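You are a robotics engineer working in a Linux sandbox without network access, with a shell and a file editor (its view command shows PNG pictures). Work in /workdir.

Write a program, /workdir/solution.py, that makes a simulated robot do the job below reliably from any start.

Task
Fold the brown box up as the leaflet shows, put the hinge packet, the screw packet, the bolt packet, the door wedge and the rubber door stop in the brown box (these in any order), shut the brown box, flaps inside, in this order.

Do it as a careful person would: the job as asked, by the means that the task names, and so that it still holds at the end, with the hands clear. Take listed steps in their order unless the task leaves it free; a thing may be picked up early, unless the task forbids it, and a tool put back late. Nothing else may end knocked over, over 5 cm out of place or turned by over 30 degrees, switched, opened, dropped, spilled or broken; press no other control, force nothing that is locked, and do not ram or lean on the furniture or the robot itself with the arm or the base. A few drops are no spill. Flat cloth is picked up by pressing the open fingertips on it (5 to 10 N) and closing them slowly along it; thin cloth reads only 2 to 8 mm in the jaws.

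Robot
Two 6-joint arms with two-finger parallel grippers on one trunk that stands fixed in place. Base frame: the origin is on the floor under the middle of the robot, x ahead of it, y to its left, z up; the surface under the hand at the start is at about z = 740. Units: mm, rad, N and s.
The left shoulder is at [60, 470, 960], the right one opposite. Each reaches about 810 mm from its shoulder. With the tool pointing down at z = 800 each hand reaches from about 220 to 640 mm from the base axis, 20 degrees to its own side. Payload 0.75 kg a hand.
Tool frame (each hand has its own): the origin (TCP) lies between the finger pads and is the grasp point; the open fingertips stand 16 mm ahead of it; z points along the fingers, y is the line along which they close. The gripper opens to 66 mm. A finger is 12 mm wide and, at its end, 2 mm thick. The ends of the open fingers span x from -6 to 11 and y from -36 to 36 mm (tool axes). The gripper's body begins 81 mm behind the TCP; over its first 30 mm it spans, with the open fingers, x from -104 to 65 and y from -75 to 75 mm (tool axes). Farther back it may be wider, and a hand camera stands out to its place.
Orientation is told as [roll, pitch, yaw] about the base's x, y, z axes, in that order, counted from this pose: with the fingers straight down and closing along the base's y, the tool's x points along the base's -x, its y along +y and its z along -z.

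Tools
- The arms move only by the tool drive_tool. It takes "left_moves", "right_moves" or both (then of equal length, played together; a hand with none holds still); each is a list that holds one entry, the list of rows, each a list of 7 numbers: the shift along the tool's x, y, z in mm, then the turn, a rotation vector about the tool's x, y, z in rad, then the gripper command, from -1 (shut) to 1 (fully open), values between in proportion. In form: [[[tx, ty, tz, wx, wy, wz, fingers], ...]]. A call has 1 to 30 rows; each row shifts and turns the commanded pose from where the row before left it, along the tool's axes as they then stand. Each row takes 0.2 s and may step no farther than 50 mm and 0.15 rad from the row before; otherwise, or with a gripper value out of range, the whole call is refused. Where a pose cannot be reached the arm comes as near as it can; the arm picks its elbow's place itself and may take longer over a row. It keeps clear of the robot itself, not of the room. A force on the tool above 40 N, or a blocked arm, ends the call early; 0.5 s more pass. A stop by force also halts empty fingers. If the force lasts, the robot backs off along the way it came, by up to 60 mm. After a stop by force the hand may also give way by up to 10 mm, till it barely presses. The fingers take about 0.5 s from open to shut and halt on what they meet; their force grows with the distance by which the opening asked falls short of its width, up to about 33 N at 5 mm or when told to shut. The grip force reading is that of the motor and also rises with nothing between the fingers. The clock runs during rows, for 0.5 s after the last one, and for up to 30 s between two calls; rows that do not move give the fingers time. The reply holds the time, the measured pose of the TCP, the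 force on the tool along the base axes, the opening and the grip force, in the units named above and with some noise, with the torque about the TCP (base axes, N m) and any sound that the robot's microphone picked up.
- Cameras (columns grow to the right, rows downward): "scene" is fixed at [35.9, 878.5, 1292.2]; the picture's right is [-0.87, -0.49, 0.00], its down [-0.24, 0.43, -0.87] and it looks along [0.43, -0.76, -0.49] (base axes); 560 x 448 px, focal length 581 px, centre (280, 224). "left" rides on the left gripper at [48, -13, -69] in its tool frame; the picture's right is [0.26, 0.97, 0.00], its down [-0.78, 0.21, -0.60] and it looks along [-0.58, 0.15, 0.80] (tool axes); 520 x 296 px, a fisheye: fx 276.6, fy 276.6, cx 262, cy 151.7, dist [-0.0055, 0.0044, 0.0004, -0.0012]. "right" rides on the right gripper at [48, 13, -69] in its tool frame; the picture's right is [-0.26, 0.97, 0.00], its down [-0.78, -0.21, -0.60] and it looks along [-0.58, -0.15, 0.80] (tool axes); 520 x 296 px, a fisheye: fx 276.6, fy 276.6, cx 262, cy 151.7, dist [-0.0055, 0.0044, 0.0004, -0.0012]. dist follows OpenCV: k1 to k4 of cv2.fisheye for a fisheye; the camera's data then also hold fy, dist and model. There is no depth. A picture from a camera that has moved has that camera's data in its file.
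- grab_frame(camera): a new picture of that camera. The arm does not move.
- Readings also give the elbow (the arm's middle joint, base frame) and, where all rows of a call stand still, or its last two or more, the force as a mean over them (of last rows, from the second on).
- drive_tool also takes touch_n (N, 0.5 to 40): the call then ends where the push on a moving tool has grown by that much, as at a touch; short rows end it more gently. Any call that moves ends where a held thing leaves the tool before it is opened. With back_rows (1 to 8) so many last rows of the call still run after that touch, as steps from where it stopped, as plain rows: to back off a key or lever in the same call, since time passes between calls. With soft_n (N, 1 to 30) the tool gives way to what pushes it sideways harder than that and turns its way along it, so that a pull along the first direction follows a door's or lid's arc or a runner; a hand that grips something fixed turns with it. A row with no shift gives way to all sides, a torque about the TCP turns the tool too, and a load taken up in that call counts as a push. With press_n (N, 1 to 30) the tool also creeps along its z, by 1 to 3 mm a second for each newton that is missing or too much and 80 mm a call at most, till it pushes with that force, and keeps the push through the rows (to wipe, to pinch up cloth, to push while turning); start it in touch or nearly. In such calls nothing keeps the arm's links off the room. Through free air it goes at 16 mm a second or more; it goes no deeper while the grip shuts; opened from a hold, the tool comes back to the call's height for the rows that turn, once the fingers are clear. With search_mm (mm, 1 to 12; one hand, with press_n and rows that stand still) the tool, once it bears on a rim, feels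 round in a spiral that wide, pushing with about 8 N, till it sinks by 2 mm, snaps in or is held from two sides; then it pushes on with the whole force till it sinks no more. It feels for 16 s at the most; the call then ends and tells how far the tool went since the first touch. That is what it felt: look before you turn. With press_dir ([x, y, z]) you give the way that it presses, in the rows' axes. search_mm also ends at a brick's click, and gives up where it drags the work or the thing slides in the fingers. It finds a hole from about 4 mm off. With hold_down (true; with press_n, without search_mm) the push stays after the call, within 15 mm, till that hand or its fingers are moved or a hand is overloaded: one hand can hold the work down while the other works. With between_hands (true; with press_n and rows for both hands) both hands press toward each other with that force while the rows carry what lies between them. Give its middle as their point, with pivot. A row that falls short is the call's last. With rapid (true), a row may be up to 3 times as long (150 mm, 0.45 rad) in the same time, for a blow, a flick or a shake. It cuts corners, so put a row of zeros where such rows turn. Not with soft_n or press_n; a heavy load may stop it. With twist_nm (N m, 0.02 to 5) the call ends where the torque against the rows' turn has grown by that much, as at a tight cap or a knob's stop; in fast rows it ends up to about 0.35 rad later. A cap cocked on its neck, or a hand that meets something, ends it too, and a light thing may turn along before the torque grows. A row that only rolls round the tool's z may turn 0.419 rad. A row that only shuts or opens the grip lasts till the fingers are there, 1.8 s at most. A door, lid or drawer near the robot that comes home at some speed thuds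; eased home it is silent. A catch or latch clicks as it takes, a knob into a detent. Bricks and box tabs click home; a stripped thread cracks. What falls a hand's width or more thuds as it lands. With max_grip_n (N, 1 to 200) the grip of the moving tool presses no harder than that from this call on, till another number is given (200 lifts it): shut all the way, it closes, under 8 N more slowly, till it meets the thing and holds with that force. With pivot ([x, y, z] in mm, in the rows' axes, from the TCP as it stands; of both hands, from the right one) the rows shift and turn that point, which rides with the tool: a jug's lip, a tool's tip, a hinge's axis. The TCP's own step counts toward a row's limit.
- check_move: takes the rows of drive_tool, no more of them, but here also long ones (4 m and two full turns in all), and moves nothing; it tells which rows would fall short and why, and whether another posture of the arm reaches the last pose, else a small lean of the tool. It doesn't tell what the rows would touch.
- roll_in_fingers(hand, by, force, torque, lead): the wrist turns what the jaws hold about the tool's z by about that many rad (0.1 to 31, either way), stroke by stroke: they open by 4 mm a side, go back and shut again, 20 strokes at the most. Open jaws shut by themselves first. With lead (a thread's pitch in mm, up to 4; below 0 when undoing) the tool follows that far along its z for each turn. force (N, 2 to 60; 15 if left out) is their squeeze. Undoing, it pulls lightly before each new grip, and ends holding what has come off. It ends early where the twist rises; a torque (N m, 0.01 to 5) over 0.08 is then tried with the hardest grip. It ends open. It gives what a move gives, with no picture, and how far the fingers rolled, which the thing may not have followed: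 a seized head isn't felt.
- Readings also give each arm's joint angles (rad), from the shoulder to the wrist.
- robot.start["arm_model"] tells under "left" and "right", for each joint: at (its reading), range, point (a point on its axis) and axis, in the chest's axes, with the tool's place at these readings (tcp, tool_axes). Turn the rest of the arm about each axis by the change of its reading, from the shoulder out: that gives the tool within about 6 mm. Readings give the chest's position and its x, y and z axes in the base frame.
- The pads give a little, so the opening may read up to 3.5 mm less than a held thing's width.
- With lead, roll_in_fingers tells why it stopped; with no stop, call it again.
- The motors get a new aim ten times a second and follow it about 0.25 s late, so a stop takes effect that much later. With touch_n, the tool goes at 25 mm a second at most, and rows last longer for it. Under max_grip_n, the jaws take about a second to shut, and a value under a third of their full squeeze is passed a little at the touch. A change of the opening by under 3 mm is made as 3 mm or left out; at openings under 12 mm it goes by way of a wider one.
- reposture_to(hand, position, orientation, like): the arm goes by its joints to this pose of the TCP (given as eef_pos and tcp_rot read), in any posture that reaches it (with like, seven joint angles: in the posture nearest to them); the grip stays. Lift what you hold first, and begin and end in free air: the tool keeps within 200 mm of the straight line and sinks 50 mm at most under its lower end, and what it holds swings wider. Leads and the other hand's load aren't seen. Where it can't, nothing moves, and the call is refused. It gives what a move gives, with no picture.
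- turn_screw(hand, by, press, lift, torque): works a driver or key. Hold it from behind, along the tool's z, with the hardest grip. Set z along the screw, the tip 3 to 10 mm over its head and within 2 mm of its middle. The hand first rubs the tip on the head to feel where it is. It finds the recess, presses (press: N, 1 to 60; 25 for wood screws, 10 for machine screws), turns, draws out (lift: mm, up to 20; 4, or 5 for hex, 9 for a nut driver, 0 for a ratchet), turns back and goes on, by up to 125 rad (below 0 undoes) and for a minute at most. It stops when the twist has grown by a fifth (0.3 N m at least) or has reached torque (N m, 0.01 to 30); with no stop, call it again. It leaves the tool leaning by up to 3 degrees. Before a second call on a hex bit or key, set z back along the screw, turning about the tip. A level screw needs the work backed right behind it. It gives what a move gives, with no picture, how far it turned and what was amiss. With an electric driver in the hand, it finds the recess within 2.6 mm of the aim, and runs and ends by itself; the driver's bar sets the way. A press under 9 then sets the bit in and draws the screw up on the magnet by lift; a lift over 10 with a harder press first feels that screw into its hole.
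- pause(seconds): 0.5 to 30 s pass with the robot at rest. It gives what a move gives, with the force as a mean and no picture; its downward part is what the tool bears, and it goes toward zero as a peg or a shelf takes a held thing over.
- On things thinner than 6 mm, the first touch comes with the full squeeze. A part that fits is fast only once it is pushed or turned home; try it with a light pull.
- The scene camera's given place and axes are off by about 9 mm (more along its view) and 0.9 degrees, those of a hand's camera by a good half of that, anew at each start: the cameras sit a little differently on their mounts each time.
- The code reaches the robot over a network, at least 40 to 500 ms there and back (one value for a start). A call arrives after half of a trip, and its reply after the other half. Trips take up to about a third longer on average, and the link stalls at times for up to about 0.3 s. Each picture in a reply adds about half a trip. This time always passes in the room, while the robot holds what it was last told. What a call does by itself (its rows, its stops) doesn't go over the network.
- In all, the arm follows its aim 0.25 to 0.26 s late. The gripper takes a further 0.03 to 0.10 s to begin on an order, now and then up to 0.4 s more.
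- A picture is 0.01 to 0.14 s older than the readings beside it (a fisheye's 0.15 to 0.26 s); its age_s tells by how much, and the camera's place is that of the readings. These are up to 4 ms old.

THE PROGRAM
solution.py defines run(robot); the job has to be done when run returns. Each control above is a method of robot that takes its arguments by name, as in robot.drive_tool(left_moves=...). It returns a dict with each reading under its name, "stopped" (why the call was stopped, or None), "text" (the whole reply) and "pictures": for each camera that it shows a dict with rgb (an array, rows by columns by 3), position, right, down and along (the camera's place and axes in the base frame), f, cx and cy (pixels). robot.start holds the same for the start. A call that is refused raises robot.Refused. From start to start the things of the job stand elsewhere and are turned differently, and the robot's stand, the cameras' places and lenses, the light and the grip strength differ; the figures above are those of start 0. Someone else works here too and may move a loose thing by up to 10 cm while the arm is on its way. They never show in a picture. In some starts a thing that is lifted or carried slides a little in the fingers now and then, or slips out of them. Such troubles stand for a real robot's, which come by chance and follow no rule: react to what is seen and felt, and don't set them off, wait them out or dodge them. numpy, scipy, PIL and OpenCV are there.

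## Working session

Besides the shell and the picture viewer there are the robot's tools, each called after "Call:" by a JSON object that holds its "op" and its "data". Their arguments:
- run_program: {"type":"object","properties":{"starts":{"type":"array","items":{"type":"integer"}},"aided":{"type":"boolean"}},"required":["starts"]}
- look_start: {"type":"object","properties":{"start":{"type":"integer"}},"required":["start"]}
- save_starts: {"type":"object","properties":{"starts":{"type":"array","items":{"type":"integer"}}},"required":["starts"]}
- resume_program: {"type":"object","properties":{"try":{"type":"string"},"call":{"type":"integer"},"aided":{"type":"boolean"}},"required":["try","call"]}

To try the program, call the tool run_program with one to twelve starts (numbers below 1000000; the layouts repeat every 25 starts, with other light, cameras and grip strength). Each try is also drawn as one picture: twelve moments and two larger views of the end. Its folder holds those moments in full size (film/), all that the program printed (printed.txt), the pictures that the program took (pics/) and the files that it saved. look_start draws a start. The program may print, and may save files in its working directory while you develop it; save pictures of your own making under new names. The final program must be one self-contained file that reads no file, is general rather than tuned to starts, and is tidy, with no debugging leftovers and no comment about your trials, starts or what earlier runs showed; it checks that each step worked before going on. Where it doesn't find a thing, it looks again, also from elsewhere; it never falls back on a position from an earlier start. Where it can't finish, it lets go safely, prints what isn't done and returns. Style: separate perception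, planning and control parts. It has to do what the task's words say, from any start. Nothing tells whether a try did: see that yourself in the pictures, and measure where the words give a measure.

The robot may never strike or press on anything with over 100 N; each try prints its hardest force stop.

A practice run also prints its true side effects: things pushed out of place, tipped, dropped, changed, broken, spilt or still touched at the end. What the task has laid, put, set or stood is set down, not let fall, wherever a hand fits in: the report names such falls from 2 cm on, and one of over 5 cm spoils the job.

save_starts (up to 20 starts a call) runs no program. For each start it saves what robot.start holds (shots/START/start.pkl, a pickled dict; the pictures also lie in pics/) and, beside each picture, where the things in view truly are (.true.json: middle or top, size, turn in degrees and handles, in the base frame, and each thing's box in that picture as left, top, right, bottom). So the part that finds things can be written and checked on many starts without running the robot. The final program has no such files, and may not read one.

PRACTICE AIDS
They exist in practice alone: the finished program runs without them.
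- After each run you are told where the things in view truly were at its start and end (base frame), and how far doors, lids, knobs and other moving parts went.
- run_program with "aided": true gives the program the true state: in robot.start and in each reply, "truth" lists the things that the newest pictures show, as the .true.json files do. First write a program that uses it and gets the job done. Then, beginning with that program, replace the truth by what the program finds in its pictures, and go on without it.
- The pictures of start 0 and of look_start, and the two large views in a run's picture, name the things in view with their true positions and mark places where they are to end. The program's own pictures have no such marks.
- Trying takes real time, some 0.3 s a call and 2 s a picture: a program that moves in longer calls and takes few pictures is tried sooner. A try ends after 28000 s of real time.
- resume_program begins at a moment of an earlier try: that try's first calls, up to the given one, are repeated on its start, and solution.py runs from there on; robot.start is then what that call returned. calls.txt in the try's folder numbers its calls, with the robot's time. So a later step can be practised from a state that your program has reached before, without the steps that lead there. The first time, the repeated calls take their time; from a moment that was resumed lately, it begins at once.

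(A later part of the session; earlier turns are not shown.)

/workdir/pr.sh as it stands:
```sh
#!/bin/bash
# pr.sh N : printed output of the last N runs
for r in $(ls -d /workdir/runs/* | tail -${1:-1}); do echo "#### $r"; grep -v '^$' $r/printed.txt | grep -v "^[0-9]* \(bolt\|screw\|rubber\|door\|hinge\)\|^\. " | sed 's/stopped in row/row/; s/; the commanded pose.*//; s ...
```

Call:
{"op": "run_program", "data": {"starts": [12,5,7,16], "aided": true}}

```text
start 12: the program ran to its end; ended at 411 s after 196 calls; force stops 0; side effects: none; picture: runs/055_start12/film.png
truly, at the start (base frame, mm): brown box middle [431.0, 67.0, 741.0], turned -178.0 degrees; hinge packet middle [657.0, 339.0, 749.0], turned -101.0 degrees; brown box inside top [431.0, 65.0, 743.0], turned -178.0 degrees; screw packet middle [329.0, 320.0, 750.0], turned 136.0 degrees; bolt packet middle [414.0, 432.0, 749.0], turned 146.0 degrees; door wedge middle [525.0, -393.0, 750.0], turned -71.0 degrees; rubber door stop middle [370.0, -334.0, 750.0], turned -156.0 degrees; brown box right back ear middle [305.0, -43.0, 741.0], turned to 0.0 degrees (shut 90.0, open 0.0); brown box right lid wing middle [319.0, -147.0, 741.0], turned to 0.0 degrees (shut 90.0, open 0.0); brown box back wall middle [436.0, -38.0, 741.0], turned to -0.0 degrees (shut 90.0, open 0.0); brown box wall top middle [426.0, 200.0, 741.0], turned to -0.0 degrees (shut 90.0, open 0.0); brown box front wall middle [427.0, 173.0, 741.0], turned to -0.0 degrees (shut 90.0, open 0.0); brown box inner wall middle [425.0, 227.0, 741.0], turned to -0.0 degrees (shut 90.0, open 0.0); brown box lid middle [439.0, -139.0, 741.0], turned to 0.0 degrees (shut 90.0, open 0.0); brown box right front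 ear middle [297.0, 169.0, 741.0], turned to -0.0 degrees (shut 90.0, open 0.0); brown box right side middle [301.0, 62.0, 741.0], turned to 0.0 degrees (shut 90.0, open 0.0)
truly, at the end (base frame, mm): brown box middle [386.0, 51.0, 741.0], turned -180.0 degrees; hinge packet middle [657.0, 339.0, 749.0], turned -101.0 degrees; brown box inside top [386.0, 49.0, 743.0], turned -180.0 degrees; screw packet middle [301.0, 340.0, 750.0], turned 89.0 degrees; door wedge middle [515.0, -427.0, 750.0], turned 0.0 degrees; rubber door stop middle [376.0, -425.0, 750.0], turned -157.0 degrees; brown box front wall middle [386.0, 157.0, 742.0], turned to 0.6 degrees (shut 90.0, open 0.0); brown box wall top middle [386.0, 184.0, 742.0], turned to -0.0 degrees (shut 90.0, open 0.0); brown box inner wall middle [386.0, 211.0, 742.0], turned to -0.0 degrees (shut 90.0, open 0.0); brown box left front ear middle [516.0, 159.0, 748.0], turned to 0.2 degrees (shut 90.0, open 0.0); brown box left side middle [516.0, 51.0, 748.0], turned to 16.5 degrees (shut 90.0, open 0.0); brown box right front ear middle [269.0, 159.0, 763.0], turned to 0.0 degrees (shut 90.0, open 0.0); brown box right side middle [269.0, 51.0, 763.0], turned to 62.7 degrees (shut 90.0, open 0.0); brown box back wall middle [386.0, -55.0, 742.0], turned to 0.0 degrees (shut 90.0, open 0.0); brown box left back ear middle [516.0, -54.0, 748.0], turned to 0.2 degrees (shut 90.0, open 0.0); brown box lid flap middle [386.0, -251.0, 741.0], turned to -0.0 degrees (shut 90.0, open 0.0)
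truly, parts that move: brown box right back ear turns from 90 (shut) to 0 (open) degrees: 0 at the start, 0 to 0 on the way, -0 at the end; brown box right lid wing turns from 90 (shut) to 0 (open) degrees: 0 at the start, 0 to 0.1 on the way, 0.1 at the end; brown box back wall turns from 90 (shut) to 0 (open) degrees: -0 at the start, -0 to -0 on the way, 0 at the end; brown box wall top turns from 90 (shut) to 0 (open) degrees: -0 at the start, -0 to -0 on the way, -0 at the end; brown box front wall turns from 90 (shut) to 0 (open) degrees: -0 at the start, -0 to 0.6 on the way, 0.6 at the end; brown box inner wall turns from 90 (shut) to 0 (open) degrees: -0 at the start, -0 to -0 on the way, -0 at the end; brown box lid turns from 90 (shut) to 0 (open) degrees: 0 at the start, 0 to 0 on the way, -0 at the end; brown box right front ear turns from 90 (shut) to 0 (open) degrees: -0 at the start, -0 to -0 on the way, 0 at the end
start 14:57:59
== 0 find the box call 0 t None real 0 cpu 1
== 1 make room for folding call 39 t 102.9 real 212 cpu 42
42 screw  324,320,-44 [ 5.1 -0.1] 0  0.54
42 bolt p 408,435,147 [ 6.4 -3.4] -1  0.28
45 door w 527,-386,-69 [-2.2 -7.4] -2  0.48
45 rubber 370,-332,-80 [-0.2 -2.1] -76  0.48
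50 hinge  655,347,80 [ 2.5 -7.8] 0  0.4
52 screw  329,320,-44 [ 0.3 -0.2] 0  0.44
63 door w 526,-388,-70 [-1.4 -5.1] -1  0.27
74 rubber 371,-332,2 [-0.6 -2.3] 22  1.03
86 l 430,70,-177 d[ 1. -3.] -1 s0.98/156 
== 2 raise the sides call 86 t 198.3 real 349 cpu 45
93 l 433,70,-177 d[ 1. -4.] -1 s0.99/188 *rs 19/18
100 l 432,69,-177 d[ 2. -4.] -1 s0.98/180 *rs 38/31
108 l 438,66,-177 d[ 3. -4.] -1 s0.98/178 *rs 66/63
114 l 392,61,-179 d[ 2. -3.] -1 s0.96/153 
122 l 394,60,-180 d[ 3. -4.] -1 s0.99/151 rs 66/63 *ls 3/3
132 l 389,59,-177 d[ 2. -4.] -1 s0.99/165 rs 67/63 *ls 21/18
139 l 381,55,-176 d[ 2. -4.] -0 s0.98/161 rs 68/62 *ls 29/32
144 l 391,57,180 d[ 2. -3.] -1 s0.97/171 rs 68/63
154 l 389,57,-180 d[ 2. -4.] -1 s0.97/155 rs 68/63 *ls 34/36
164 l 389,59,-179 d[ 2. -4.] -1 s0.99/161 rs 68/63 *ls 20/17
173 l 384,54,-178 d[ 2. -4.] -1 s0.99/164 rs 69/62 *ls 28/29
178 l 392,57,180 d[ 2. -3.] -1 s0.97/169 rs 68/63
185 l 390,57,180 d[ 2. -4.] -1 s0.98/133 rs 69/63 *ls 37/39
193 l 384,55,-179 d[ 2. -4.] -1 s0.99/165 rs 69/63 *ls 20/16
FAILED 193 Trouble('raising the left side did not succeed')

.                                                                                                                                                                                                                                                                                                                                                                                                                                                                                                                                                                                                                                                                                                                                                                                                                                                                                                                                    .

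start 5: the program ran to its end; ended at 524 s after 238 calls; force stops 4, the hardest at 40 N; side effects: none; picture: runs/055_start5/film.png
truly, at the start (base frame, mm): brown box middle [449.0, -17.0, 741.0], turned 7.0 degrees; hinge packet middle [346.0, 353.0, 749.0], turned 73.0 degrees; brown box inside top [449.0, -15.0, 743.0], turned 7.0 degrees; screw packet middle [462.0, 401.0, 750.0], turned -91.0 degrees; bolt packet middle [706.0, 257.0, 749.0], turned -14.0 degrees; door wedge middle [566.0, -321.0, 750.0], turned 132.0 degrees; rubber door stop middle [365.0, -448.0, 750.0], turned -143.0 degrees; brown box left front ear middle [332.0, -140.0, 741.0], turned to -0.0 degrees (shut 90.0, open 0.0); brown box left lid wing middle [304.0, 176.0, 741.0], turned to 0.0 degrees (shut 90.0, open 0.0); brown box left side middle [319.0, -33.0, 741.0], turned to 0.0 degrees (shut 90.0, open 0.0); brown box left back ear middle [307.0, 72.0, 741.0], turned to 0.0 degrees (shut 90.0, open 0.0); brown box lid middle [424.0, 188.0, 741.0], turned to 0.0 degrees (shut 90.0, open 0.0); brown box front wall middle [462.0, -122.0, 741.0], turned to -0.0 degrees (shut 90.0, open 0.0); brown box wall top middle [465.0, -149.0, 741.0], turned to -0.0 degrees (shut 90.0, open 0.0); brown box back wall middle [436.0, 88.0, 741.0], turned to -0.0 degrees (shut 90.0, open 0.0); brown box lid flap middle [412.0, 283.0, 741.0], turned to 0.0 degrees (shut 90.0, open 0.0)
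truly, at the end (base frame, mm): brown box middle [459.0, -36.0, 742.0], turned 8.0 degrees; hinge packet middle [343.0, 435.0, 749.0], turned 91.0 degrees; brown box inside top [459.0, -35.0, 743.0], turned 8.0 degrees; screw packet middle [462.0, 401.0, 750.0], turned -91.0 degrees; bolt packet middle [706.0, 257.0, 749.0], turned -14.0 degrees; door wedge middle [566.0, -321.0, 750.0], turned 132.0 degrees; rubber door stop middle [365.0, -448.0, 750.0], turned -143.0 degrees; brown box lid flap middle [419.0, 263.0, 742.0], turned to 0.2 degrees (shut 90.0, open 0.0); brown box left front ear middle [365.0, -158.0, 765.0], turned to -2.4 degrees (shut 90.0, open 0.0); brown box lid middle [432.0, 168.0, 742.0], turned to -0.0 degrees (shut 90.0, open 0.0); brown box left lid wing middle [312.0, 155.0, 742.0], turned to 0.2 degrees (shut 90.0, open 0.0); brown box inner wall middle [481.0, -195.0, 742.0], turned to -0.0 degrees (shut 90.0, open 0.0); brown box wall top middle [477.0, -168.0, 742.0], turned to -0.0 degrees (shut 90.0, open 0.0); brown box right lid wing middle [550.0, 187.0, 742.0], turned to 0.1 degrees (shut 90.0, open 0.0); brown box front wall middle [474.0, -141.0, 742.0], turned to 0.0 degrees (shut 90.0, open 0.0); brown box left back ear middle [336.0, 53.0, 765.0], turned to -2.6 degrees (shut 90.0, open 0.0)
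truly, parts that move: brown box left front ear turns from 90 (shut) to 0 (open) degrees: -0 at the start, -15.1 to -0 on the way, -2.4 at the end; brown box left lid wing turns from 90 (shut) to 0 (open) degrees: 0 at the start, 0 to 0.2 on the way, 0.2 at the end; brown box left side turns from 90 (shut) to 0 (open) degrees: 0 at the start, 0 to 143.2 on the way, 84.6 at the end; brown box left back ear turns from 90 (shut) to 0 (open) degrees: 0 at the start, -15.3 to 0 on the way, -2.6 at the end; brown box lid turns from 90 (shut) to 0 (open) degrees: 0 at the start, -0.2 to 0.1 on the way, -0 at the end; brown box front wall turns from 90 (shut) to 0 (open) degrees: -0 at the start, -0 to 0.4 on the way, 0 at the end; brown box wall top turns from 90 (shut) to 0 (open) degrees: -0 at the start, -0 to -0 on the way, -0 at the end; brown box back wall turns from 90 (shut) to 0 (open) degrees: -0 at the start, -0.1 to 0.3 on the way, 0 at the end
. -5.] 0 s0.97/134 *rs 68/67 ls 70/66
160 r 387,-58,-1 d[ 3. -6.] 0 s0.84/123 
   ! 163 stopped in row 22 (right hand): the force on the tool passed its limit at 40 N (the readings are from after th None
squaring the left side: stopped in row 22 (right hand): the force on the tool passed its limit at 40 N (the readings are from after the stop); the commanded pose is now the measured one
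177 r 416,-49,2 d[ 3. -7.] -0 s0.69/118 ls 69/80
   ! 180 stopped in row 21 (right hand): the force on the tool passed its limit at 40 N (the readings are from after th None
squaring the left side: stopped in row 21 (right hand): the force on the tool passed its limit at 40 N (the readings are from after the stop); the commanded pose is now the measured one
196 r 427,-38,7 d[27. -4.] -0 s0.38/35 
202 r 391,-54,0 d[ 3. -7.] -0 s0.95/149 
210 r 391,-54,0 d[ 3. -7.] -0 s0.86/133 
   ! 212 stopped in row 20 (right hand): the force on the tool passed its limit at 40 N (the readings are from after th None
squaring the left side: stopped in row 20 (right hand): the force on the tool passed its limit at 40 N (the readings are from after the stop); the commanded pose is now the measured one
226 r 423,-44,4 d[ 3. -7.] -1 s0.89/158 
   ! 228 stopped in row 21 (right hand): the force on the tool passed its limit at 40 N (the readings are from after th None
squaring the left side: stopped in row 21 (right hand): the force on the tool passed its limit at 40 N (the readings are from after the stop); the commanded pose is now the measured one
FAILED 235 Trouble('squaring the left side did not succeed')

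.                                                                                                                                                                                                                                                                                                                                                                                                                                                                                                                                                                                                                                                                                                                                                                                                                                                                                                                                    .

start 7: the program ran to its end; ended at 575 s after 254 calls; force stops 3, the hardest at 44 N; side effects: none; picture: runs/055_start7/film.png
truly, at the start (base frame, mm): brown box middle [365.0, 61.0, 741.0], turned 172.0 degrees; hinge packet middle [319.0, 301.0, 749.0], turned 156.0 degrees; brown box inside top [364.0, 60.0, 743.0], turned 172.0 degrees; screw packet middle [467.0, 426.0, 750.0], turned -70.0 degrees; bolt packet middle [558.0, 371.0, 749.0], turned 24.0 degrees; door wedge middle [357.0, -349.0, 750.0], turned -62.0 degrees; rubber door stop middle [243.0, -314.0, 750.0], turned 87.0 degrees; brown box lid middle [337.0, -143.0, 741.0], turned to 0.0 degrees (shut 90.0, open 0.0); brown box inner wall middle [386.0, 220.0, 741.0], turned to -0.0 degrees (shut 90.0, open 0.0); brown box back wall middle [350.0, -43.0, 741.0], turned to -0.0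 degrees (shut 90.0, open 0.0); brown box wall top middle [382.0, 193.0, 741.0], turned to -0.0 degrees (shut 90.0, open 0.0); brown box front wall middle [379.0, 166.0, 741.0], turned to -0.0 degrees (shut 90.0, open 0.0); brown box left front ear middle [508.0, 150.0, 741.0], turned to -0.0 degrees (shut 90.0, open 0.0); brown box right lid wing middle [217.0, -130.0, 741.0], turned to 0.0 degrees (shut 90.0, open 0.0); brown box left lid wing middle [456.0, -162.0, 741.0], turned to 0.0 degrees (shut 90.0, open 0.0); brown box lid flap middle [324.0, -238.0, 741.0], turned to 0.0 degrees (shut 90.0, open 0.0)
truly, at the end (base frame, mm): brown box middle [444.0, 40.0, 742.0], turned 168.0 degrees; hinge packet middle [302.0, 361.0, 749.0], turned 90.0 degrees; brown box inside top [444.0, 38.0, 743.0], turned 168.0 degrees; screw packet middle [467.0, 426.0, 750.0], turned -70.0 degrees; bolt packet middle [558.0, 371.0, 749.0], turned 24.0 degrees; door wedge middle [424.0, -419.0, 750.0], turned 1.0 degrees; rubber door stop middle [302.0, -417.0, 750.0], turned 96.0 degrees; brown box lid flap middle [383.0, -256.0, 742.0], turned to 0.0 degrees (shut 90.0, open 0.0); brown box right front ear middle [358.0, 168.0, 765.0], turned to -0.6 degrees (shut 90.0, open 0.0); brown box lid middle [403.0, -162.0, 741.0], turned to 0.0 degrees (shut 90.0, open 0.0); brown box inner wall middle [477.0, 197.0, 742.0], turned to -0.0 degrees (shut 90.0, open 0.0); brown box wall top middle [471.0, 170.0, 742.0], turned to -0.0 degrees (shut 90.0, open 0.0); brown box right lid wing middle [284.0, -141.0, 742.0], turned to 0.2 degrees (shut 90.0, open 0.0); brown box left lid wing middle [520.0, -189.0, 742.0], turned to 0.2 degrees (shut 90.0, open 0.0); brown box front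 wall middle [466.0, 144.0, 742.0], turned to 0.0 degrees (shut 90.0, open 0.0); brown box right side middle [337.0, 62.0, 765.0], turned to 82.2 degrees (shut 90.0, open 0.0)
truly, parts that move: brown box lid turns from 90 (shut) to 0 (open) degrees: 0 at the start, 0 to 0.1 on the way, 0 at the end; brown box inner wall turns from 90 (shut) to 0 (open) degrees: -0 at the start, -0 to -0 on the way, -0 at the end; brown box back wall turns from 90 (shut) to 0 (open) degrees: -0 at the start, -0.1 to -0 on the way, -0 at the end; brown box wall top turns from 90 (shut) to 0 (open) degrees: -0 at the start, -0 to -0 on the way, -0 at the end; brown box front wall turns from 90 (shut) to 0 (open) degrees: -0 at the start, -0 to 0.5 on the way, 0 at the end; brown box left front ear turns from 90 (shut) to 0 (open) degrees: -0 at the start, -0.1 to -0 on the way, -0.1 at the end; brown box right lid wing turns from 90 (shut) to 0 (open) degrees: 0 at the start, 0 to 0.2 on the way, 0.2 at the end; brown box left lid wing turns from 90 (shut) to 0 (open) degrees: 0 at the start, 0 to 0.2 on the way, 0.2 at the end
None
136 l 335,54,176 d[6. 1.] -0 s0.97/135 *ls 35/37
145 l 331,53,176 d[6. 2.] 1 s0.98/135 *ls 67/66
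150 l 399,60,-180 d[7. 1.] -0 s0.97/152 
157 l 402,58,-180 d[5. 1.] -0 s0.98/193 *rs 13/9
165 l 402,58,180 d[6. 1.] 0 s0.98/181 *rs 33/26
174 l 402,57,180 d[7. 1.] 0 s0.98/178 *rs 43/38
185 l 405,55,180 d[7. 2.] 0 s0.99/181 *rs 68/65
190 l 407,57,180 d[6. 2.] 0 s0.84/127 
   ! 192 stopped in row 22 (left hand): the force on the tool passed its limit at 44 N (the readings are from after the None
squaring the right side: stopped in row 22 (left hand): the force on the tool passed its limit at 44 N (the readings are from after the stop); the commanded pose is now the measured one
205 l 448,46,175 d[8. 1.] 0 s0.98/178 rs 65/60
210 l 391,60,-180 d[6. 2.] -0 s0.88/132 rs 65/77
218 l 392,59,-180 d[5. 2.] -0 s0.86/128 
   ! 220 stopped in row 21 (left hand): the force on the tool passed its limit at 40 N (the readings are from after the None
squaring the right side: stopped in row 21 (left hand): the force on the tool passed its limit at 40 N (the readings are from after the stop); the commanded pose is now the measured one
234 l 416,50,174 d[5. 2.] -0 s0.87/145 
241 l 415,50,174 d[6. 2.] -0 s0.85/128 *rs 82/81
   ! 244 stopped in row 20 (left hand): the force on the tool passed its limit at 40 N (the readings are from after the None
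squaring the right side: stopped in row 20 (left hand): the force on the tool passed its limit at 40 N (the readings are from after the stop); the commanded pose is now the measured one
FAILED 251 Trouble('squaring the right side did not succeed')

.                                                                                                                                                                                                                                                                                                                                                                                                                                                                                                                                                                                                                                                                                                                                                                                                                                                                                                                                    .

start 16: the program ran to its end; ended at 482 s after 237 calls; force stops 3, the hardest at 43 N; side effects: kit box lid is still touched; picture: runs/055_start16/film.png
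truly, at the start (base frame, mm): brown box middle [429.0, 27.0, 741.0], turned 180.0 degrees; hinge packet middle [352.0, 379.0, 749.0], turned 75.0 degrees; brown box inside top [429.0, 26.0, 743.0], turned 180.0 degrees; screw packet middle [729.0, 370.0, 750.0], turned -111.0 degrees; bolt packet middle [575.0, 288.0, 749.0], turned 180.0 degrees; door wedge middle [576.0, -402.0, 750.0], turned -148.0 degrees; rubber door stop middle [443.0, -401.0, 750.0], turned 143.0 degrees; brown box right back ear middle [298.0, -77.0, 741.0], turned to 0.0 degrees (shut 90.0, open 0.0); brown box back wall middle [428.0, -79.0, 741.0], turned to -0.0 degrees (shut 90.0, open 0.0); brown box right lid wing middle [307.0, -181.0, 741.0], turned to 0.0 degrees (shut 90.0, open 0.0); brown box right side middle [298.0, 28.0, 741.0], turned to 0.0 degrees (shut 90.0, open 0.0); brown box lid middle [427.0, -179.0, 741.0], turned to 0.0 degrees (shut 90.0, open 0.0); brown box inner wall middle [430.0, 187.0, 741.0], turned to -0.0 degrees (shut 90.0, open 0.0); brown box right front ear middle [299.0, 136.0, 741.0], turned to -0.0 degrees (shut 90.0, open 0.0); brown box wall top middle [430.0, 160.0, 741.0], turned to -0.0 degrees (shut 90.0, open 0.0); brown box front wall middle [430.0, 133.0, 741.0], turned to -0.0 degrees (shut 90.0, open 0.0)
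truly, at the end (base frame, mm): brown box middle [407.0, 59.0, 742.0], turned 174.0 degrees; hinge packet middle [352.0, 379.0, 749.0], turned 75.0 degrees; brown box inside top [407.0, 58.0, 743.0], turned 174.0 degrees; screw packet middle [729.0, 370.0, 750.0], turned -111.0 degrees; bolt packet middle [575.0, 288.0, 749.0], turned 180.0 degrees; door wedge middle [576.0, -402.0, 750.0], turned -148.0 degrees; rubber door stop middle [443.0, -401.0, 750.0], turned 143.0 degrees; brown box lid middle [386.0, -146.0, 741.0], turned to 0.0 degrees (shut 90.0, open 0.0); brown box back wall middle [396.0, -46.0, 741.0], turned to -0.0 degrees (shut 90.0, open 0.0); brown box right back ear middle [287.0, -34.0, 765.0], turned to -0.7 degrees (shut 90.0, open 0.0); brown box right lid wing middle [266.0, -137.0, 742.0], turned to 0.2 degrees (shut 90.0, open 0.0); brown box left back ear middle [512.0, -57.0, 763.0], turned to 0.1 degrees (shut 90.0, open 0.0); brown box left lid wing middle [506.0, -161.0, 742.0], turned to 0.2 degrees (shut 90.0, open 0.0); brown box lid flap middle [377.0, -242.0, 741.0], turned to 0.0 degrees (shut 90.0, open 0.0); brown box right front ear middle [308.0, 177.0, 765.0], turned to -0.7 degrees (shut 90.0, open 0.0); brown box right side middle [298.0, 70.0, 765.0], turned to 81.8 degrees (shut 90.0, open 0.0)
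truly, parts that move: brown box right back ear turns from 90 (shut) to 0 (open) degrees: 0 at the start, -13.2 to 0 on the way, -0.7 at the end; brown box back wall turns from 90 (shut) to 0 (open) degrees: -0 at the start, -0.1 to 0.1 on the way, -0 at the end; brown box right lid wing turns from 90 (shut) to 0 (open) degrees: 0 at the start, 0 to 0.2 on the way, 0.2 at the end; brown box right side turns from 90 (shut) to 0 (open) degrees: 0 at the start, 0 to 142.4 on the way, 81.8 at the end; brown box lid turns from 90 (shut) to 0 (open) degrees: 0 at the start, 0 to 0.1 on the way, 0 at the end; brown box inner wall turns from 90 (shut) to 0 (open) degrees: -0 at the start, -0 to -0 on the way, -0 at the end; brown box right front ear turns from 90 (shut) to 0 (open) degrees: -0 at the start, -13.1 to 0.1 on the way, -0.7 at the end; brown box wall top turns from 90 (shut) to 0 (open) degrees: -0 at the start, -0 to -0 on the way, -0 at the end
4,57,180 d[-5.  0.] -1 s0.95/142 rs 69/65
134 l 377,53,-177 d[-5. -0.] -0 s0.98/154 rs 69/64 *ls 28/30
140 l 392,57,180 d[-5. -0.] -1 s0.97/155 rs 69/65
149 l 379,53,-178 d[-5.  0.] 0 s0.98/140 rs 69/64 *ls 38/38
155 l 395,59,179 d[-4.  0.] -0 s0.96/161 rs 69/65
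163 l 393,57,179 d[-4. -0.] -0 s0.97/131 rs 69/65 *ls 68/67
170 l 396,60,180 d[-6.  0.] -1 s0.84/113 
   ! 172 stopped in row 22 (left hand): the force on the tool passed its limit at 43 N (the readings are from after the None
squaring the right side: stopped in row 22 (left hand): the force on the tool passed its limit at 43 N (the readings are from after the stop); the commanded pose is now the measured one
186 l 412,54,175 d[-8.  2.] 1 s0.86/123 rs 72/76
   ! 188 stopped in row 21 (left hand): the force on the tool passed its limit at 42 N (the readings are from after the None
squaring the right side: stopped in row 21 (left hand): the force on the tool passed its limit at 42 N (the readings are from after the stop); the commanded pose is now the measured one
201 l 393,65,-180 d[-6.  1.] -0 s0.91/121 rs 72/80
209 l 394,65,-180 d[-7.  1.] -0 s0.86/125 
   ! 212 stopped in row 20 (left hand): the force on the tool passed its limit at 43 N (the readings are from after the None
squaring the right side: stopped in row 20 (left hand): the force on the tool passed its limit at 43 N (the readings are from after the stop); the commanded pose is now the measured one
226 l 413,59,175 d[-6. -0.] -1 s0.88/129 
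234 l 412,59,175 d[-5. -0.] -1 s0.84/117 *rs 84/82
FAILED 234 Trouble('squaring the right side did not succeed')

.                                                                                                                                                                                                                                                                                                                                                                                                                                                                                                                                                                                                                                                                                                                                                                                                                                                                                                                                    .
```

```bash
cd /workdir; sed -i 's/| sed /| grep -v "^[0-9]* \\(bolt\\|screw\\|rubber\\|door\\|hinge\\)\\|^\\. " | sed /' pr.sh; ./pr.sh 4
```

```text
#### /workdir/runs/055_start12
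start 14:57:59
== 0 find the box call 0 t None real 0 cpu 1
== 1 make room for folding call 39 t 102.9 real 212 cpu 42
86 l 430,70,-177 d[1 -3] -1 s0.98/156 
== 2 raise the sides call 86 t 198.3 real 349 cpu 45
93 l 433,70,-177 d[1 -4] -1 s0.99/188 *rs 19/18
100 l 432,69,-177 d[2 -4] -1 s0.98/180 *rs 38/31
108 l 438,66,-177 d[3 -4] -1 s0.98/178 *rs 66/63
114 l 392,61,-179 d[2 -3] -1 s0.96/153 
122 l 394,60,-180 d[3 -4] -1 s0.99/151 rs 66/63 *ls 3/3
132 l 389,59,-177 d[2 -4] -1 s0.99/165 rs 67/63 *ls 21/18
139 l 381,55,-176 d[2 -4] -0 s0.98/161 rs 68/62 *ls 29/32
144 l 391,57,180 d[2 -3] -1 s0.97/171 rs 68/63
154 l 389,57,-180 d[2 -4] -1 s0.97/155 rs 68/63 *ls 34/36
164 l 389,59,-179 d[2 -4] -1 s0.99/161 rs 68/63 *ls 20/17
173 l 384,54,-178 d[2 -4] -1 s0.99/164 rs 69/62 *ls 28/29
178 l 392,57,180 d[2 -3] -1 s0.97/169 rs 68/63
185 l 390,57,180 d[2 -4] -1 s0.98/133 rs 69/63 *ls 37/39
193 l 384,55,-179 d[2 -4] -1 s0.99/165 rs 69/63 *ls 20/16
FAILED 193 Trouble('raising the left side did not succeed')
#### /workdir/runs/055_start16
start 14:58:00
== 0 find the box call 0 t None real 0 cpu 1
== 1 make room for folding call 39 t 99.5 real 204 cpu 40
57 l 436,25,180 d[-7 2] 0 s0.97/149 
== 2 raise the sides call 57 t 136.6 real 260 cpu 42
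64 l 439,26,180 d[-6 -1] -1 s0.98/202 *rs 16/16
 ! 70 row 8 (left hand): the held thing left the tool
74 l 450,22,179 d[-5 -1] -0 s0.98/191 *rs 30/27
82 l 461,15,179 d[-5 -2] -1 s0.98/193 *rs 39/36
91 l 467,12,179 d[-5 -1] -1 s0.98/186 *rs 68/65
97 l 391,59,-180 d[-5 2] -0 s0.95/136 
104 l 392,60,180 d[-5 0] -1 s0.99/139 *ls 5/4
111 l 386,56,-178 d[-4 -1] -1 s0.99/159 rs 68/64 *ls 19/15
118 l 377,54,-176 d[-4 -1] -1 s0.99/159 rs 68/64 *ls 26/26
124 l 394,57,180 d[-5 0] -1 s0.95/142 rs 69/65
134 l 377,53,-177 d[-5 -0] -0 s0.98/154 rs 69/64 *ls 28/30
140 l 392,57,180 d[-5 -0] -1 s0.97/155 rs 69/65
149 l 379,53,-178 d[-5 0] 0 s0.98/140 rs 69/64 *ls 38/38
155 l 395,59,179 d[-4 0] -0 s0.96/161 rs 69/65
163 l 393,57,179 d[-4 -0] -0 s0.97/131 rs 69/65 *ls 68/67
170 l 396,60,180 d[-6 0] -1 s0.84/113 
 ! 172 row 22 (left hand): the force on the tool passed its limit at 43 N (the readings are from after the
squaring the right side: row 22 (left hand): the force on the tool passed its limit at 43 N (the readings are from after the stop)
186 l 412,54,175 d[-8 2] 1 s0.86/123 rs 72/76
 ! 188 row 21 (left hand): the force on the tool passed its limit at 42 N (the readings are from after the
squaring the right side: row 21 (left hand): the force on the tool passed its limit at 42 N (the readings are from after the stop)
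201 l 393,65,-180 d[-6 1] -0 s0.91/121 rs 72/80
209 l 394,65,-180 d[-7 1] -0 s0.86/125 
 ! 212 row 20 (left hand): the force on the tool passed its limit at 43 N (the readings are from after the
squaring the right side: row 20 (left hand): the force on the tool passed its limit at 43 N (the readings are from after the stop)
226 l 413,59,175 d[-6 -0] -1 s0.88/129 
234 l 412,59,175 d[-5 -0] -1 s0.84/117 *rs 84/82
FAILED 234 Trouble('squaring the right side did not succeed')
#### /workdir/runs/055_start5
start 14:58:00
== 0 find the box call 0 t None real 0 cpu 1
== 1 make room for folding call 38 t 104.7 real 210 cpu 44
69 r 445,-10,7 d[4 -7] -0 s0.98/162 
== 2 raise the sides call 69 t 170.4 real 301 cpu 47
79 r 447,-10,7 d[3 -6] 0 s0.98/195 *ls 13/10
87 r 458,-3,8 d[3 -6] -1 s0.98/189 *ls 25/24
98 l 459,-2,8 d[3 -7] -1 s1.00/152 *ls 40/38
106 l 465,-2,8 d[5 -7] -1 s0.99/153 *ls 69/66
112 r 395,-58,0 d[4 -7] -0 s0.96/154 
119 r 395,-59,0 d[4 -5] -0 s0.98/142 *rs 11/8
126 r 390,-58,-2 d[4 -5] -0 s0.98/152 *rs 22/19 ls 70/66
 ! 130 row 8 (right hand): the held thing left the tool
134 r 375,-52,-4 d[6 -5] -0 s0.97/156 *rs 28/30 ls 70/66
140 r 394,-58,1 d[4 -6] -1 s0.96/160 
147 r 389,-57,-1 d[4 -6] -0 s0.96/149 *rs 30/39 ls 70/66
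155 r 385,-57,-1 d[4 -5] 0 s0.97/134 *rs 68/67 ls 70/66
160 r 387,-58,-1 d[3 -6] 0 s0.84/123 
 ! 163 row 22 (right hand): the force on the tool passed its limit at 40 N (the readings are from after th
squaring the left side: row 22 (right hand): the force on the tool passed its limit at 40 N (the readings are from after the stop)
177 r 416,-49,2 d[3 -7] -0 s0.69/118 ls 69/80
 ! 180 row 21 (right hand): the force on the tool passed its limit at 40 N (the readings are from after th
squaring the left side: row 21 (right hand): the force on the tool passed its limit at 40 N (the readings are from after the stop)
196 r 427,-38,7 d[27 -4] -0 s0.38/35 
202 r 391,-54,0 d[3 -7] -0 s0.95/149 
210 r 391,-54,0 d[3 -7] -0 s0.86/133 
 ! 212 row 20 (right hand): the force on the tool passed its limit at 40 N (the readings are from after th
squaring the left side: row 20 (right hand): the force on the tool passed its limit at 40 N (the readings are from after the stop)
226 r 423,-44,4 d[3 -7] -1 s0.89/158 
 ! 228 row 21 (right hand): the force on the tool passed its limit at 40 N (the readings are from after th
squaring the left side: row 21 (right hand): the force on the tool passed its limit at 40 N (the readings are from after the stop)
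FAILED 235 Trouble('squaring the left side did not succeed')
#### /workdir/runs/055_start7
start 14:58:00
== 0 find the box call 0 t None real 0 cpu 1
== 1 make room for folding call 38 t 105.7 real 216 cpu 44
moving the rubber door stop aside: the rubber door stop is not in the fingers
106 l 359,59,172 d[6 2] -0 s0.98/153 
== 2 raise the sides call 106 t 254.8 real 432 cpu 48
113 l 358,58,172 d[7 1] -0 s0.99/158 *ls 3/1
121 l 357,58,173 d[6 1] 0 s0.98/158 *ls 14/11
128 l 349,57,174 d[6 2] 0 s0.99/166 *ls 26/25
 ! 132 row 8 (left hand): the held thing left the tool
136 l 335,54,176 d[6 1] -0 s0.97/135 *ls 35/37
145 l 331,53,176 d[6 2] 1 s0.98/135 *ls 67/66
150 l 399,60,-180 d[7 1] -0 s0.97/152 
157 l 402,58,-180 d[5 1] -0 s0.98/193 *rs 13/9
165 l 402,58,180 d[6 1] 0 s0.98/181 *rs 33/26
174 l 402,57,180 d[7 1] 0 s0.98/178 *rs 43/38
185 l 405,55,180 d[7 2] 0 s0.99/181 *rs 68/65
190 l 407,57,180 d[6 2] 0 s0.84/127 
 ! 192 row 22 (left hand): the force on the tool passed its limit at 44 N (the readings are from after the
squaring the right side: row 22 (left hand): the force on the tool passed its limit at 44 N (the readings are from after the stop)
205 l 448,46,175 d[8 1] 0 s0.98/178 rs 65/60
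210 l 391,60,-180 d[6 2] -0 s0.88/132 rs 65/77
218 l 392,59,-180 d[5 2] -0 s0.86/128 
 ! 220 row 21 (left hand): the force on the tool passed its limit at 40 N (the readings are from after the
squaring the right side: row 21 (left hand): the force on the tool passed its limit at 40 N (the readings are from after the stop)
234 l 416,50,174 d[5 2] -0 s0.87/145 
241 l 415,50,174 d[6 2] -0 s0.85/128 *rs 82/81
 ! 244 row 20 (left hand): the force on the tool passed its limit at 40 N (the readings are from after the
squaring the right side: row 20 (left hand): the force on the tool passed its limit at 40 N (the readings are from after the stop)
FAILED 251 Trouble('squaring the right side did not succeed')
```

```bash
cd /workdir/dev && python3 lg.py 055_start12 94 108 l;  python3 lg.py 055_start12 133 164 l | grep -v "1[67][0-9]\.[0-9]\] z"; python3 lg.py 055_start16 125 134 l;  python3 lg.py 055_start16 171 173 l
```

```text
94 216 l [ 90.5 -61.3  21. ] [156.5 -61.   20.7] z[-0.  0.] F[-1.  0.  1.] w66.0 g0 
95 218 l [ 91.2 -61.5   3.7] [157.2 -61.1   3.7] z[0. 0.] F[ 2. -3. 18.] w66.0 g0 
96 219 l [ 91.5 -61.5   3.6] [150.2 -61.2   3.8] z[ 0. -0.] F[ 2. -4. 21.] w58.7 g8 
97 222 l [ 90.4 -62.1   3.9] [130.5 -62.   34.9] z[38. -0.] F[ 6. -9. 25.] w50.6 g7 
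98 225 l [ 92.7 -58.5  74. ] [158.6 -58.8  78.4] z[4. 0.] F[-0. -1. -2.] w66.0 g0 
99 227 l [  61.7 -113.7  173.2] [ 127.7 -114.   173.3] z[ 0. -0.] F[-5.  6. -1.] w66.0 g0 
100 look [431.9  69.3 741.2] -177 {'right side': 38}
101 230 l [ 85.4 -62.6  17.7] [151.4 -62.8  17.5] z[-0. -1.] F[-1.  1.  2.] w66.0 g0 
102 232 l [ 85.7 -62.5   3.3] [151.2 -62.2   3.6] z[ 0. -0.] F[ 2. -3. 24.] w65.5 g0 
103 234 l [ 86.  -62.2   3.5] [142.8 -62.    3.8] z[ 0. -1.] F[ 0. -2. 19.] w56.8 g11 
104 236 l [ 86.  -61.8   4. ] [125.8 -61.7  25.7] z[29. -0.] F[ 6. -9. 20.] w45.3 g6 
105 239 l [ 86.3 -58.6   4.1] [ 97.2 -58.7  12.6] z[38. -0.] F[ 11. -11.  22.] w13.8 g0 
106 243 l [ 83.8 -55.7  76.2] [149.7 -55.6  80.4] z[4. 1.] F[-0.  0. -3.] w66.0 g0 
107 244 l [  60.6 -111.9  172.1] [ 126.6 -112.   171.7] z[-0.  0.] F[-4.  6. -1.] w66.0 g0 
108 look [438.3  65.9 741.5] -177 {'right side': 66}
133 293 l [-153.8  -62.6   17. ] [-88.  -62.1  16.9] z[-0. -1.] F[ 3. -1.  2.] w65.8 g0 
134 295 l [-154.7  -63.3    2.3] [-88.7 -63.    2.9] z[ 1. -1.] F[-2.  1. 20.] w66.0 g1 
135 296 l [-153.4  -63.     2.7] [-89.  -62.7   3. ] z[ 0. -0.] F[-3.  2. 16.] w64.4 g8 
136 299 l [-132.5  -62.8   35.2] [-93.8 -62.3   5.1] z[-38.   0.] F[-2.  1. 11.] w49.0 g4 
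137 302 l [-159.3  -58.4   82. ] [-93.5 -58.7  77. ] z[-4.  0.] F[ 0.  0. -3.] w66.0 g0 
139 look [380.6  54.6 739.9] -176 {'left side': 29}
140 308 l [93.5 -1.2 64.1] [137.4  -1.4  63.7] z[-1.  0.] F[-1. -0.  1.] w43.9 g0 
141 311 l [112.1  -0.8  26.7] [114.2  -0.7  26.7] z[-1.  0.] F[-0. -2.  6.] w2.1 g28 
142 313 l [ 80.1 -11.6  91.4] [123.8 -14.9  91.1] z[-0.  0.] F[ 1.  0. -4.] w43.9 g0 
144 look [390.9  57.1 740.7] 180 {}
145 318 l [-157.   -63.3   18.7] [-91.2 -63.1  18.4] z[-0. -0.] F[-2.  0.  3.] w65.8 g0 
146 319 l [-153.8  -62.3   14.9] [-88.  -62.3  14.8] z[-0. -0.] F[-3.  2.  2.] w65.8 g0 
147 320 l [-152.7  -61.7   13.6] [-86.9 -61.7  13.2] z[-0. -1.] F[-4.  4. -0.] w65.8 g0 
148 321 l [-151.4  -60.8   12.7] [-85.6 -60.8  12.6] z[-0. -0.] F[-8.  7. -2.] w65.8 g0 
149 324 l [-150.9  -60.7    3.5] [-85.1 -60.6   3.2] z[-0. -0.] F[ 4. -3. 13.] w65.8 g0 
150 325 l [-147.9  -60.3    3.7] [-85.6 -60.1   3.2] z[-0. -0.] F[-1. -0. 14.] w62.3 g7 
151 327 l [-116.8  -60.    28.7] [-85.4 -59.3   4.7] z[-37.  -0.] F[-4.  2. 13.] w39.6 g0 
152 331 l [-150.4  -56.1   74.7] [-84.7 -56.   70.4] z[-4.  0.] F[-0.  1. -3.] w65.8 g0 
154 look [388.7  56.7 739.9] -180 {'left side': 34}
155 336 l [-147.1  -57.4   17.9] [-81.1 -57.4  17.9] z[0. 0.] F[-1.  1.  3.] w66.0 g1 
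156 336 l [-146.6  -58.8   11.3] [-80.6 -59.2  12. ] z[ 1. -0.] F[ 8. -6.  3.] w66.0 g0 
157 337 l [-147.9  -59.6   13.2] [-82.1 -60.1  13.6] z[ 0. -1.] F[ 9. -7.  2.] w65.8 g0 
158 338 l [-152.1  -60.6   15.9] [-86.3 -60.6  15.5] z[-0. -0.] F[ 8. -6.  1.] w65.8 g0 
159 341 l [-156.1  -60.1    4.1] [-90.1 -60.    3.1] z[-1. -0.] F[ 1.  0. 17.] w66.0 g1 
160 342 l [-146.   -60.4    3.1] [-90.3 -59.9   2.8] z[-0. -0.] F[ 2.  1. 18.] w55.7 g6 
161 344 l [-119.3  -59.4   26. ] [-92.  -58.6   4.7] z[-38.  -0.] F[-4.  6. 12.] w34.7 g0 
162 348 l [-154.5  -60.    80.9] [-88.7 -59.1  75.4] z[-5.  0.] F[-1.  1. -4.] w66.0 g0 
164 look [388.8  58.6 740.2] -179 {'left side': 20}
125 267 l [-160.4  -59.2   13.7] [-94.8 -59.8  13.3] z[-0. -1.] F[ 5. -4.  3.] w65.6 g0 
126 267 l [-154.2  -63.6    4.2] [-88.6 -63.8   4.6] z[ 0. -1.] F[-11.  10.  -2.] w65.6 g0 
127 268 l [-154.3  -63.5   14. ] [-88.7 -63.7  13.7] z[-0. -1.] F[-12.   9.  -4.] w65.6 g0 
128 269 l [-151.3  -62.5   14.9] [-85.7 -62.2  14.9] z[ 0. -1.] F[ 0. -1. -3.] w65.6 g0 
129 271 l [-152.6  -61.     4.9] [-87.1 -60.3   4.6] z[-0. -0.] F[ 7. -7.  6.] w65.5 g0 
130 272 l [-148.3  -61.1    5. ] [-90.  -60.4   4.6] z[-0. -0.] F[-3. -0. 11.] w58.3 g7 
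131 275 l [-123.8  -62.6   32.2] [-90.3 -61.2   6.6] z[-37.  -1.] F[-8.  4.  9.] w42.2 g3 
132 278 l [-148.7  -56.5   85.2] [-83.1 -56.   80.2] z[-4.  0.] F[ 0. -1. -3.] w65.8 g0 
133 280 l [ -65.8 -111.3  180.7] [  -0.  -111.1  180.3] z[-0.  0.] F[-7.  6. -0.] w65.8 g0 
134 look [376.5  53.3 738.2] -177 {'left side': 28}
171 353 l [ 67.5 -31.7  62.2] [133.5 -31.7  61.4] z[-1. -1.] F[-1.  0.  2.] w66.0 g0 
172 358 l [  8.6 -28.1  28.7] [ 74.6 -29.   28.5] z[-0. -0.] F[-0.  0.  5.] w66.0 g0 stopped in row 22 (left hand): the force on the tool passed 
173 360 l [  5.2 -23.1 107.9] [ 71.1 -24.2 106.2] z[-1.  1.] F[-0. -0. -3.] w66.0 g0 
```

```bash
cd /workdir/dev && grep -n "push(\|hold(" e1[4-9].py e2*.py | cut -c1-220; grep -v '^$' ../runs/03[2-5]*/printed.txt | grep -A7 "push" | cut -d: -f2- | sed 's/^.*printed.txt-//' | cut -c1-190 | head -40
```

```text
e15.py:5:    p=hold(b,(0,25),[0,-.6,-1],F=16,cam=[0,-1,0]); d.snap('left'); d.relocate()
e15.py:7:    unhold(b,p); d.snap('scene','right')
e17.py:5:    p=hold(b,(0,125),[0,-.3,-1]); d.snap('left'); d.relocate()
e17.py:7:    unhold(b,p); d.snap('scene'); d.relocate()
e17.py:10:    p=hold(a,(0,-115),[0,.3,-1]); d.snap('right'); d.relocate()
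e17.py:12:    unhold(a,p); b.go([0,200,130],b.best(np.array([0,200,130]),frame(-UP,[1,0,0])),66); d.run('scene','left'); d.relocate()
e17.py:16:    p=hold(b,(0,25),[0,-.6,-1],F=16,cam=[0,-1,0]); d.snap('left'); d.relocate()
e17.py:18:    unhold(b,p); d.snap('scene','right')
e18.py:6:    p=hold(b,(0,25),[0,-.6,-1],F=16,cam=[0,-1,0]); d.snap('left'); d.relocate()
e18.py:8:    unhold(b,p); d.snap('scene','right')
e19.py:5:    p=hold(b,(0,125),[0,-.3,-1]); d.snap('left'); d.relocate()
e19.py:6:    push(d,a,[106.55,-20,0],[1,0,0],48.2,84,170,dbg=(130,155)); d.relocate()
e19.py:7:    push(d,a,[-106.55,-20,0],[-1,0,0],48.2,81,165,dbg=(130,155),Fend=10); d.relocate()
e19.py:8:    unhold(b,p); d.snap('scene'); d.relocate()
e20.py:5:    p=hold(b,(0,150),[0,-.4,-1],cam=[0,-1,0]); d.snap('left'); d.relocate()
e20.py:6:    push(d,a,[-106.55,-30,0],[-1,0,0],48.2,83,160,r=40,Fend=15); d.relocate()
e20.py:8:    unhold(b,p); d.snap('scene'); d.relocate()
e20.py:11:    p=hold(a,(0,-115),[0,.4,-1],cam=[0,1,0]); d.snap('right'); d.relocate()
e20.py:13:    unhold(a,p); b.go([0,250,130],b.best(np.array([0,200,130]),frame(-UP,[1,0,0])),66); d.run('scene','left'); d.relocate()
e20.py:18:    p=hold(b,(0,25),[0,-.6,-1],F=16,cam=[0,-1,0]); d.snap('left'); d.relocate()
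e20.py:20:    unhold(b,p); d.snap('scene','right')
e21.py:4:    push(d,a,[-106.55,-30,0],[-1,0,0],48.2,84,168,r=42,Fend=18); d.relocate()
e21.py:10:    p=hold(b,(0,35),[0,-.6,-1],F=16,cam=[0,-1,0]); d.snap('left'); d.relocate()
e21.py:12:    unhold(b,p); d.snap('scene','right')
e24.py:10:    p=hold(a,(0,-35),[0,.4,-1],cam=[0,1,0]); d.snap('right'); d.relocate()
e24.py:12:    unhold(a,p); a.to([0,-150,130]); d.run('right'); d.relocate()
push [106.5 -20.    1.4] tilt 0
l t 167.8 [125.  -20.   62.9] at [122.5 -17.5  65.3] F [-0.3  0.9  2.1] w 65.8 0.2
l t 171.5 [ 83.2 -20.   26.2] at [ 81.1 -20.3  27.8] F [ 6.1 -5.   4.6] w 66.0 0.8
      left {'right side': 133.5, 'right back ear': -10.7, 'right front ear': -10.6, 'left back ear': -3.6} [([396.0, 73.0, 741.0], -176.0, 0)]
l t 173.2 [ 75.4 -20.   15.1] at [ 75.9 -19.9  21.5] F [ 12.2 -12.6  21.7] w 66.0 0.7
      left {'right side': 144.8, 'right back ear': -17.4, 'right front ear': -17.3, 'left back ear': -3.6} [([396.0, 73.0, 741.0], -176.0, 0)]
l t 175.2 [ 73.3 -20.    8.7] at [ 74.3 -19.6  19. ] F [  9.9 -10.9  28.4] w 65.8 0.7
      left {'right side': 149.0, 'right front ear': -28.7, 'right back ear': -28.9, 'left back ear': -3.6} [([396.0, 73.0, 741.0], -176.0, 0)]
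--
push [-106.5  -20.     1.4] tilt 0
l t 180.9 [-127.5  -20.    62.6] at [-128.9  -23.1   63.5] F [ 3.2 -2.3  2.3] w 65.8 0.0
l t 184.6 [-85.1 -20.   27.8] at [-82.5 -19.9  23. ] F [-9.9  5.2 -2. ] w 66.0 1.0
      left {'left side': 135.5, 'left back ear': -3.6, 'left front ear': -3.3, 'right back ear': -12.9} [([395.0, 73.0, 741.0], -175.0, 0)]
l t 186.6 [-75.2 -20.   14.7] at [-79.2 -20.1  21. ] F [-8.1  4.5 10.7] w 66.0 0.2
      left {'left side': 140.3, 'left back ear': -7.8, 'left front ear': -7.6, 'right back ear': -12.9} [([394.0, 74.0, 741.0], -175.0, 0)]
l t 188.4 [-74.1 -20.   11.6] at [-78.5 -20.1  19.7] F [-4.1 -1.1 14.5] w 66.0 1.3
      left {'left side': 142.9, 'left back ear': -14.2, 'left front ear': -13.9, 'right back ear': -12.9} [([394.0, 74.0, 741.0], -175.0, 0)]
--
push [106.5 -20.    1.4] tilt 0
l t 203.2 [122.5 -20.   63.1] at [122.3 -20.2  67.4] F [-0.5 -0.1  1.3] w 65.8 0.2
l t 208.4 [ 66.4 -20.    9.9] at [ 72.1 -15.9  23. ] F [1.6 0.3 4.8] w 66.0 1.2 ('stopped in row 23 (left hand)', 'the force on the tool passed its limit at 40 N (the readings are from after
STOP stopped in row 23 (left hand): the force on the tool passed its limit at 40 N (the readings are from after the stop) (hand on the other arm); the comm
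      left {'right side': 146.4, 'right back ear': -25.2, 'right front ear': -25.0, 'left back ear': -3.5} [([396.0, 74.0, 741.0], -175.0, 0)]
      right {'right side': 146.3, 'right back ear': -25.3, 'right front ear': -25.1, 'left back ear': -3.5} [([396.0, 74.0, 741.0], -175.0, 0)]
      scene {'right side': 146.3, 'right back ear': -25.4, 'right front ear': -25.1, 'left back ear': -3.5} [([396.0, 74.0, 741.0], -175.0, 0)]
```

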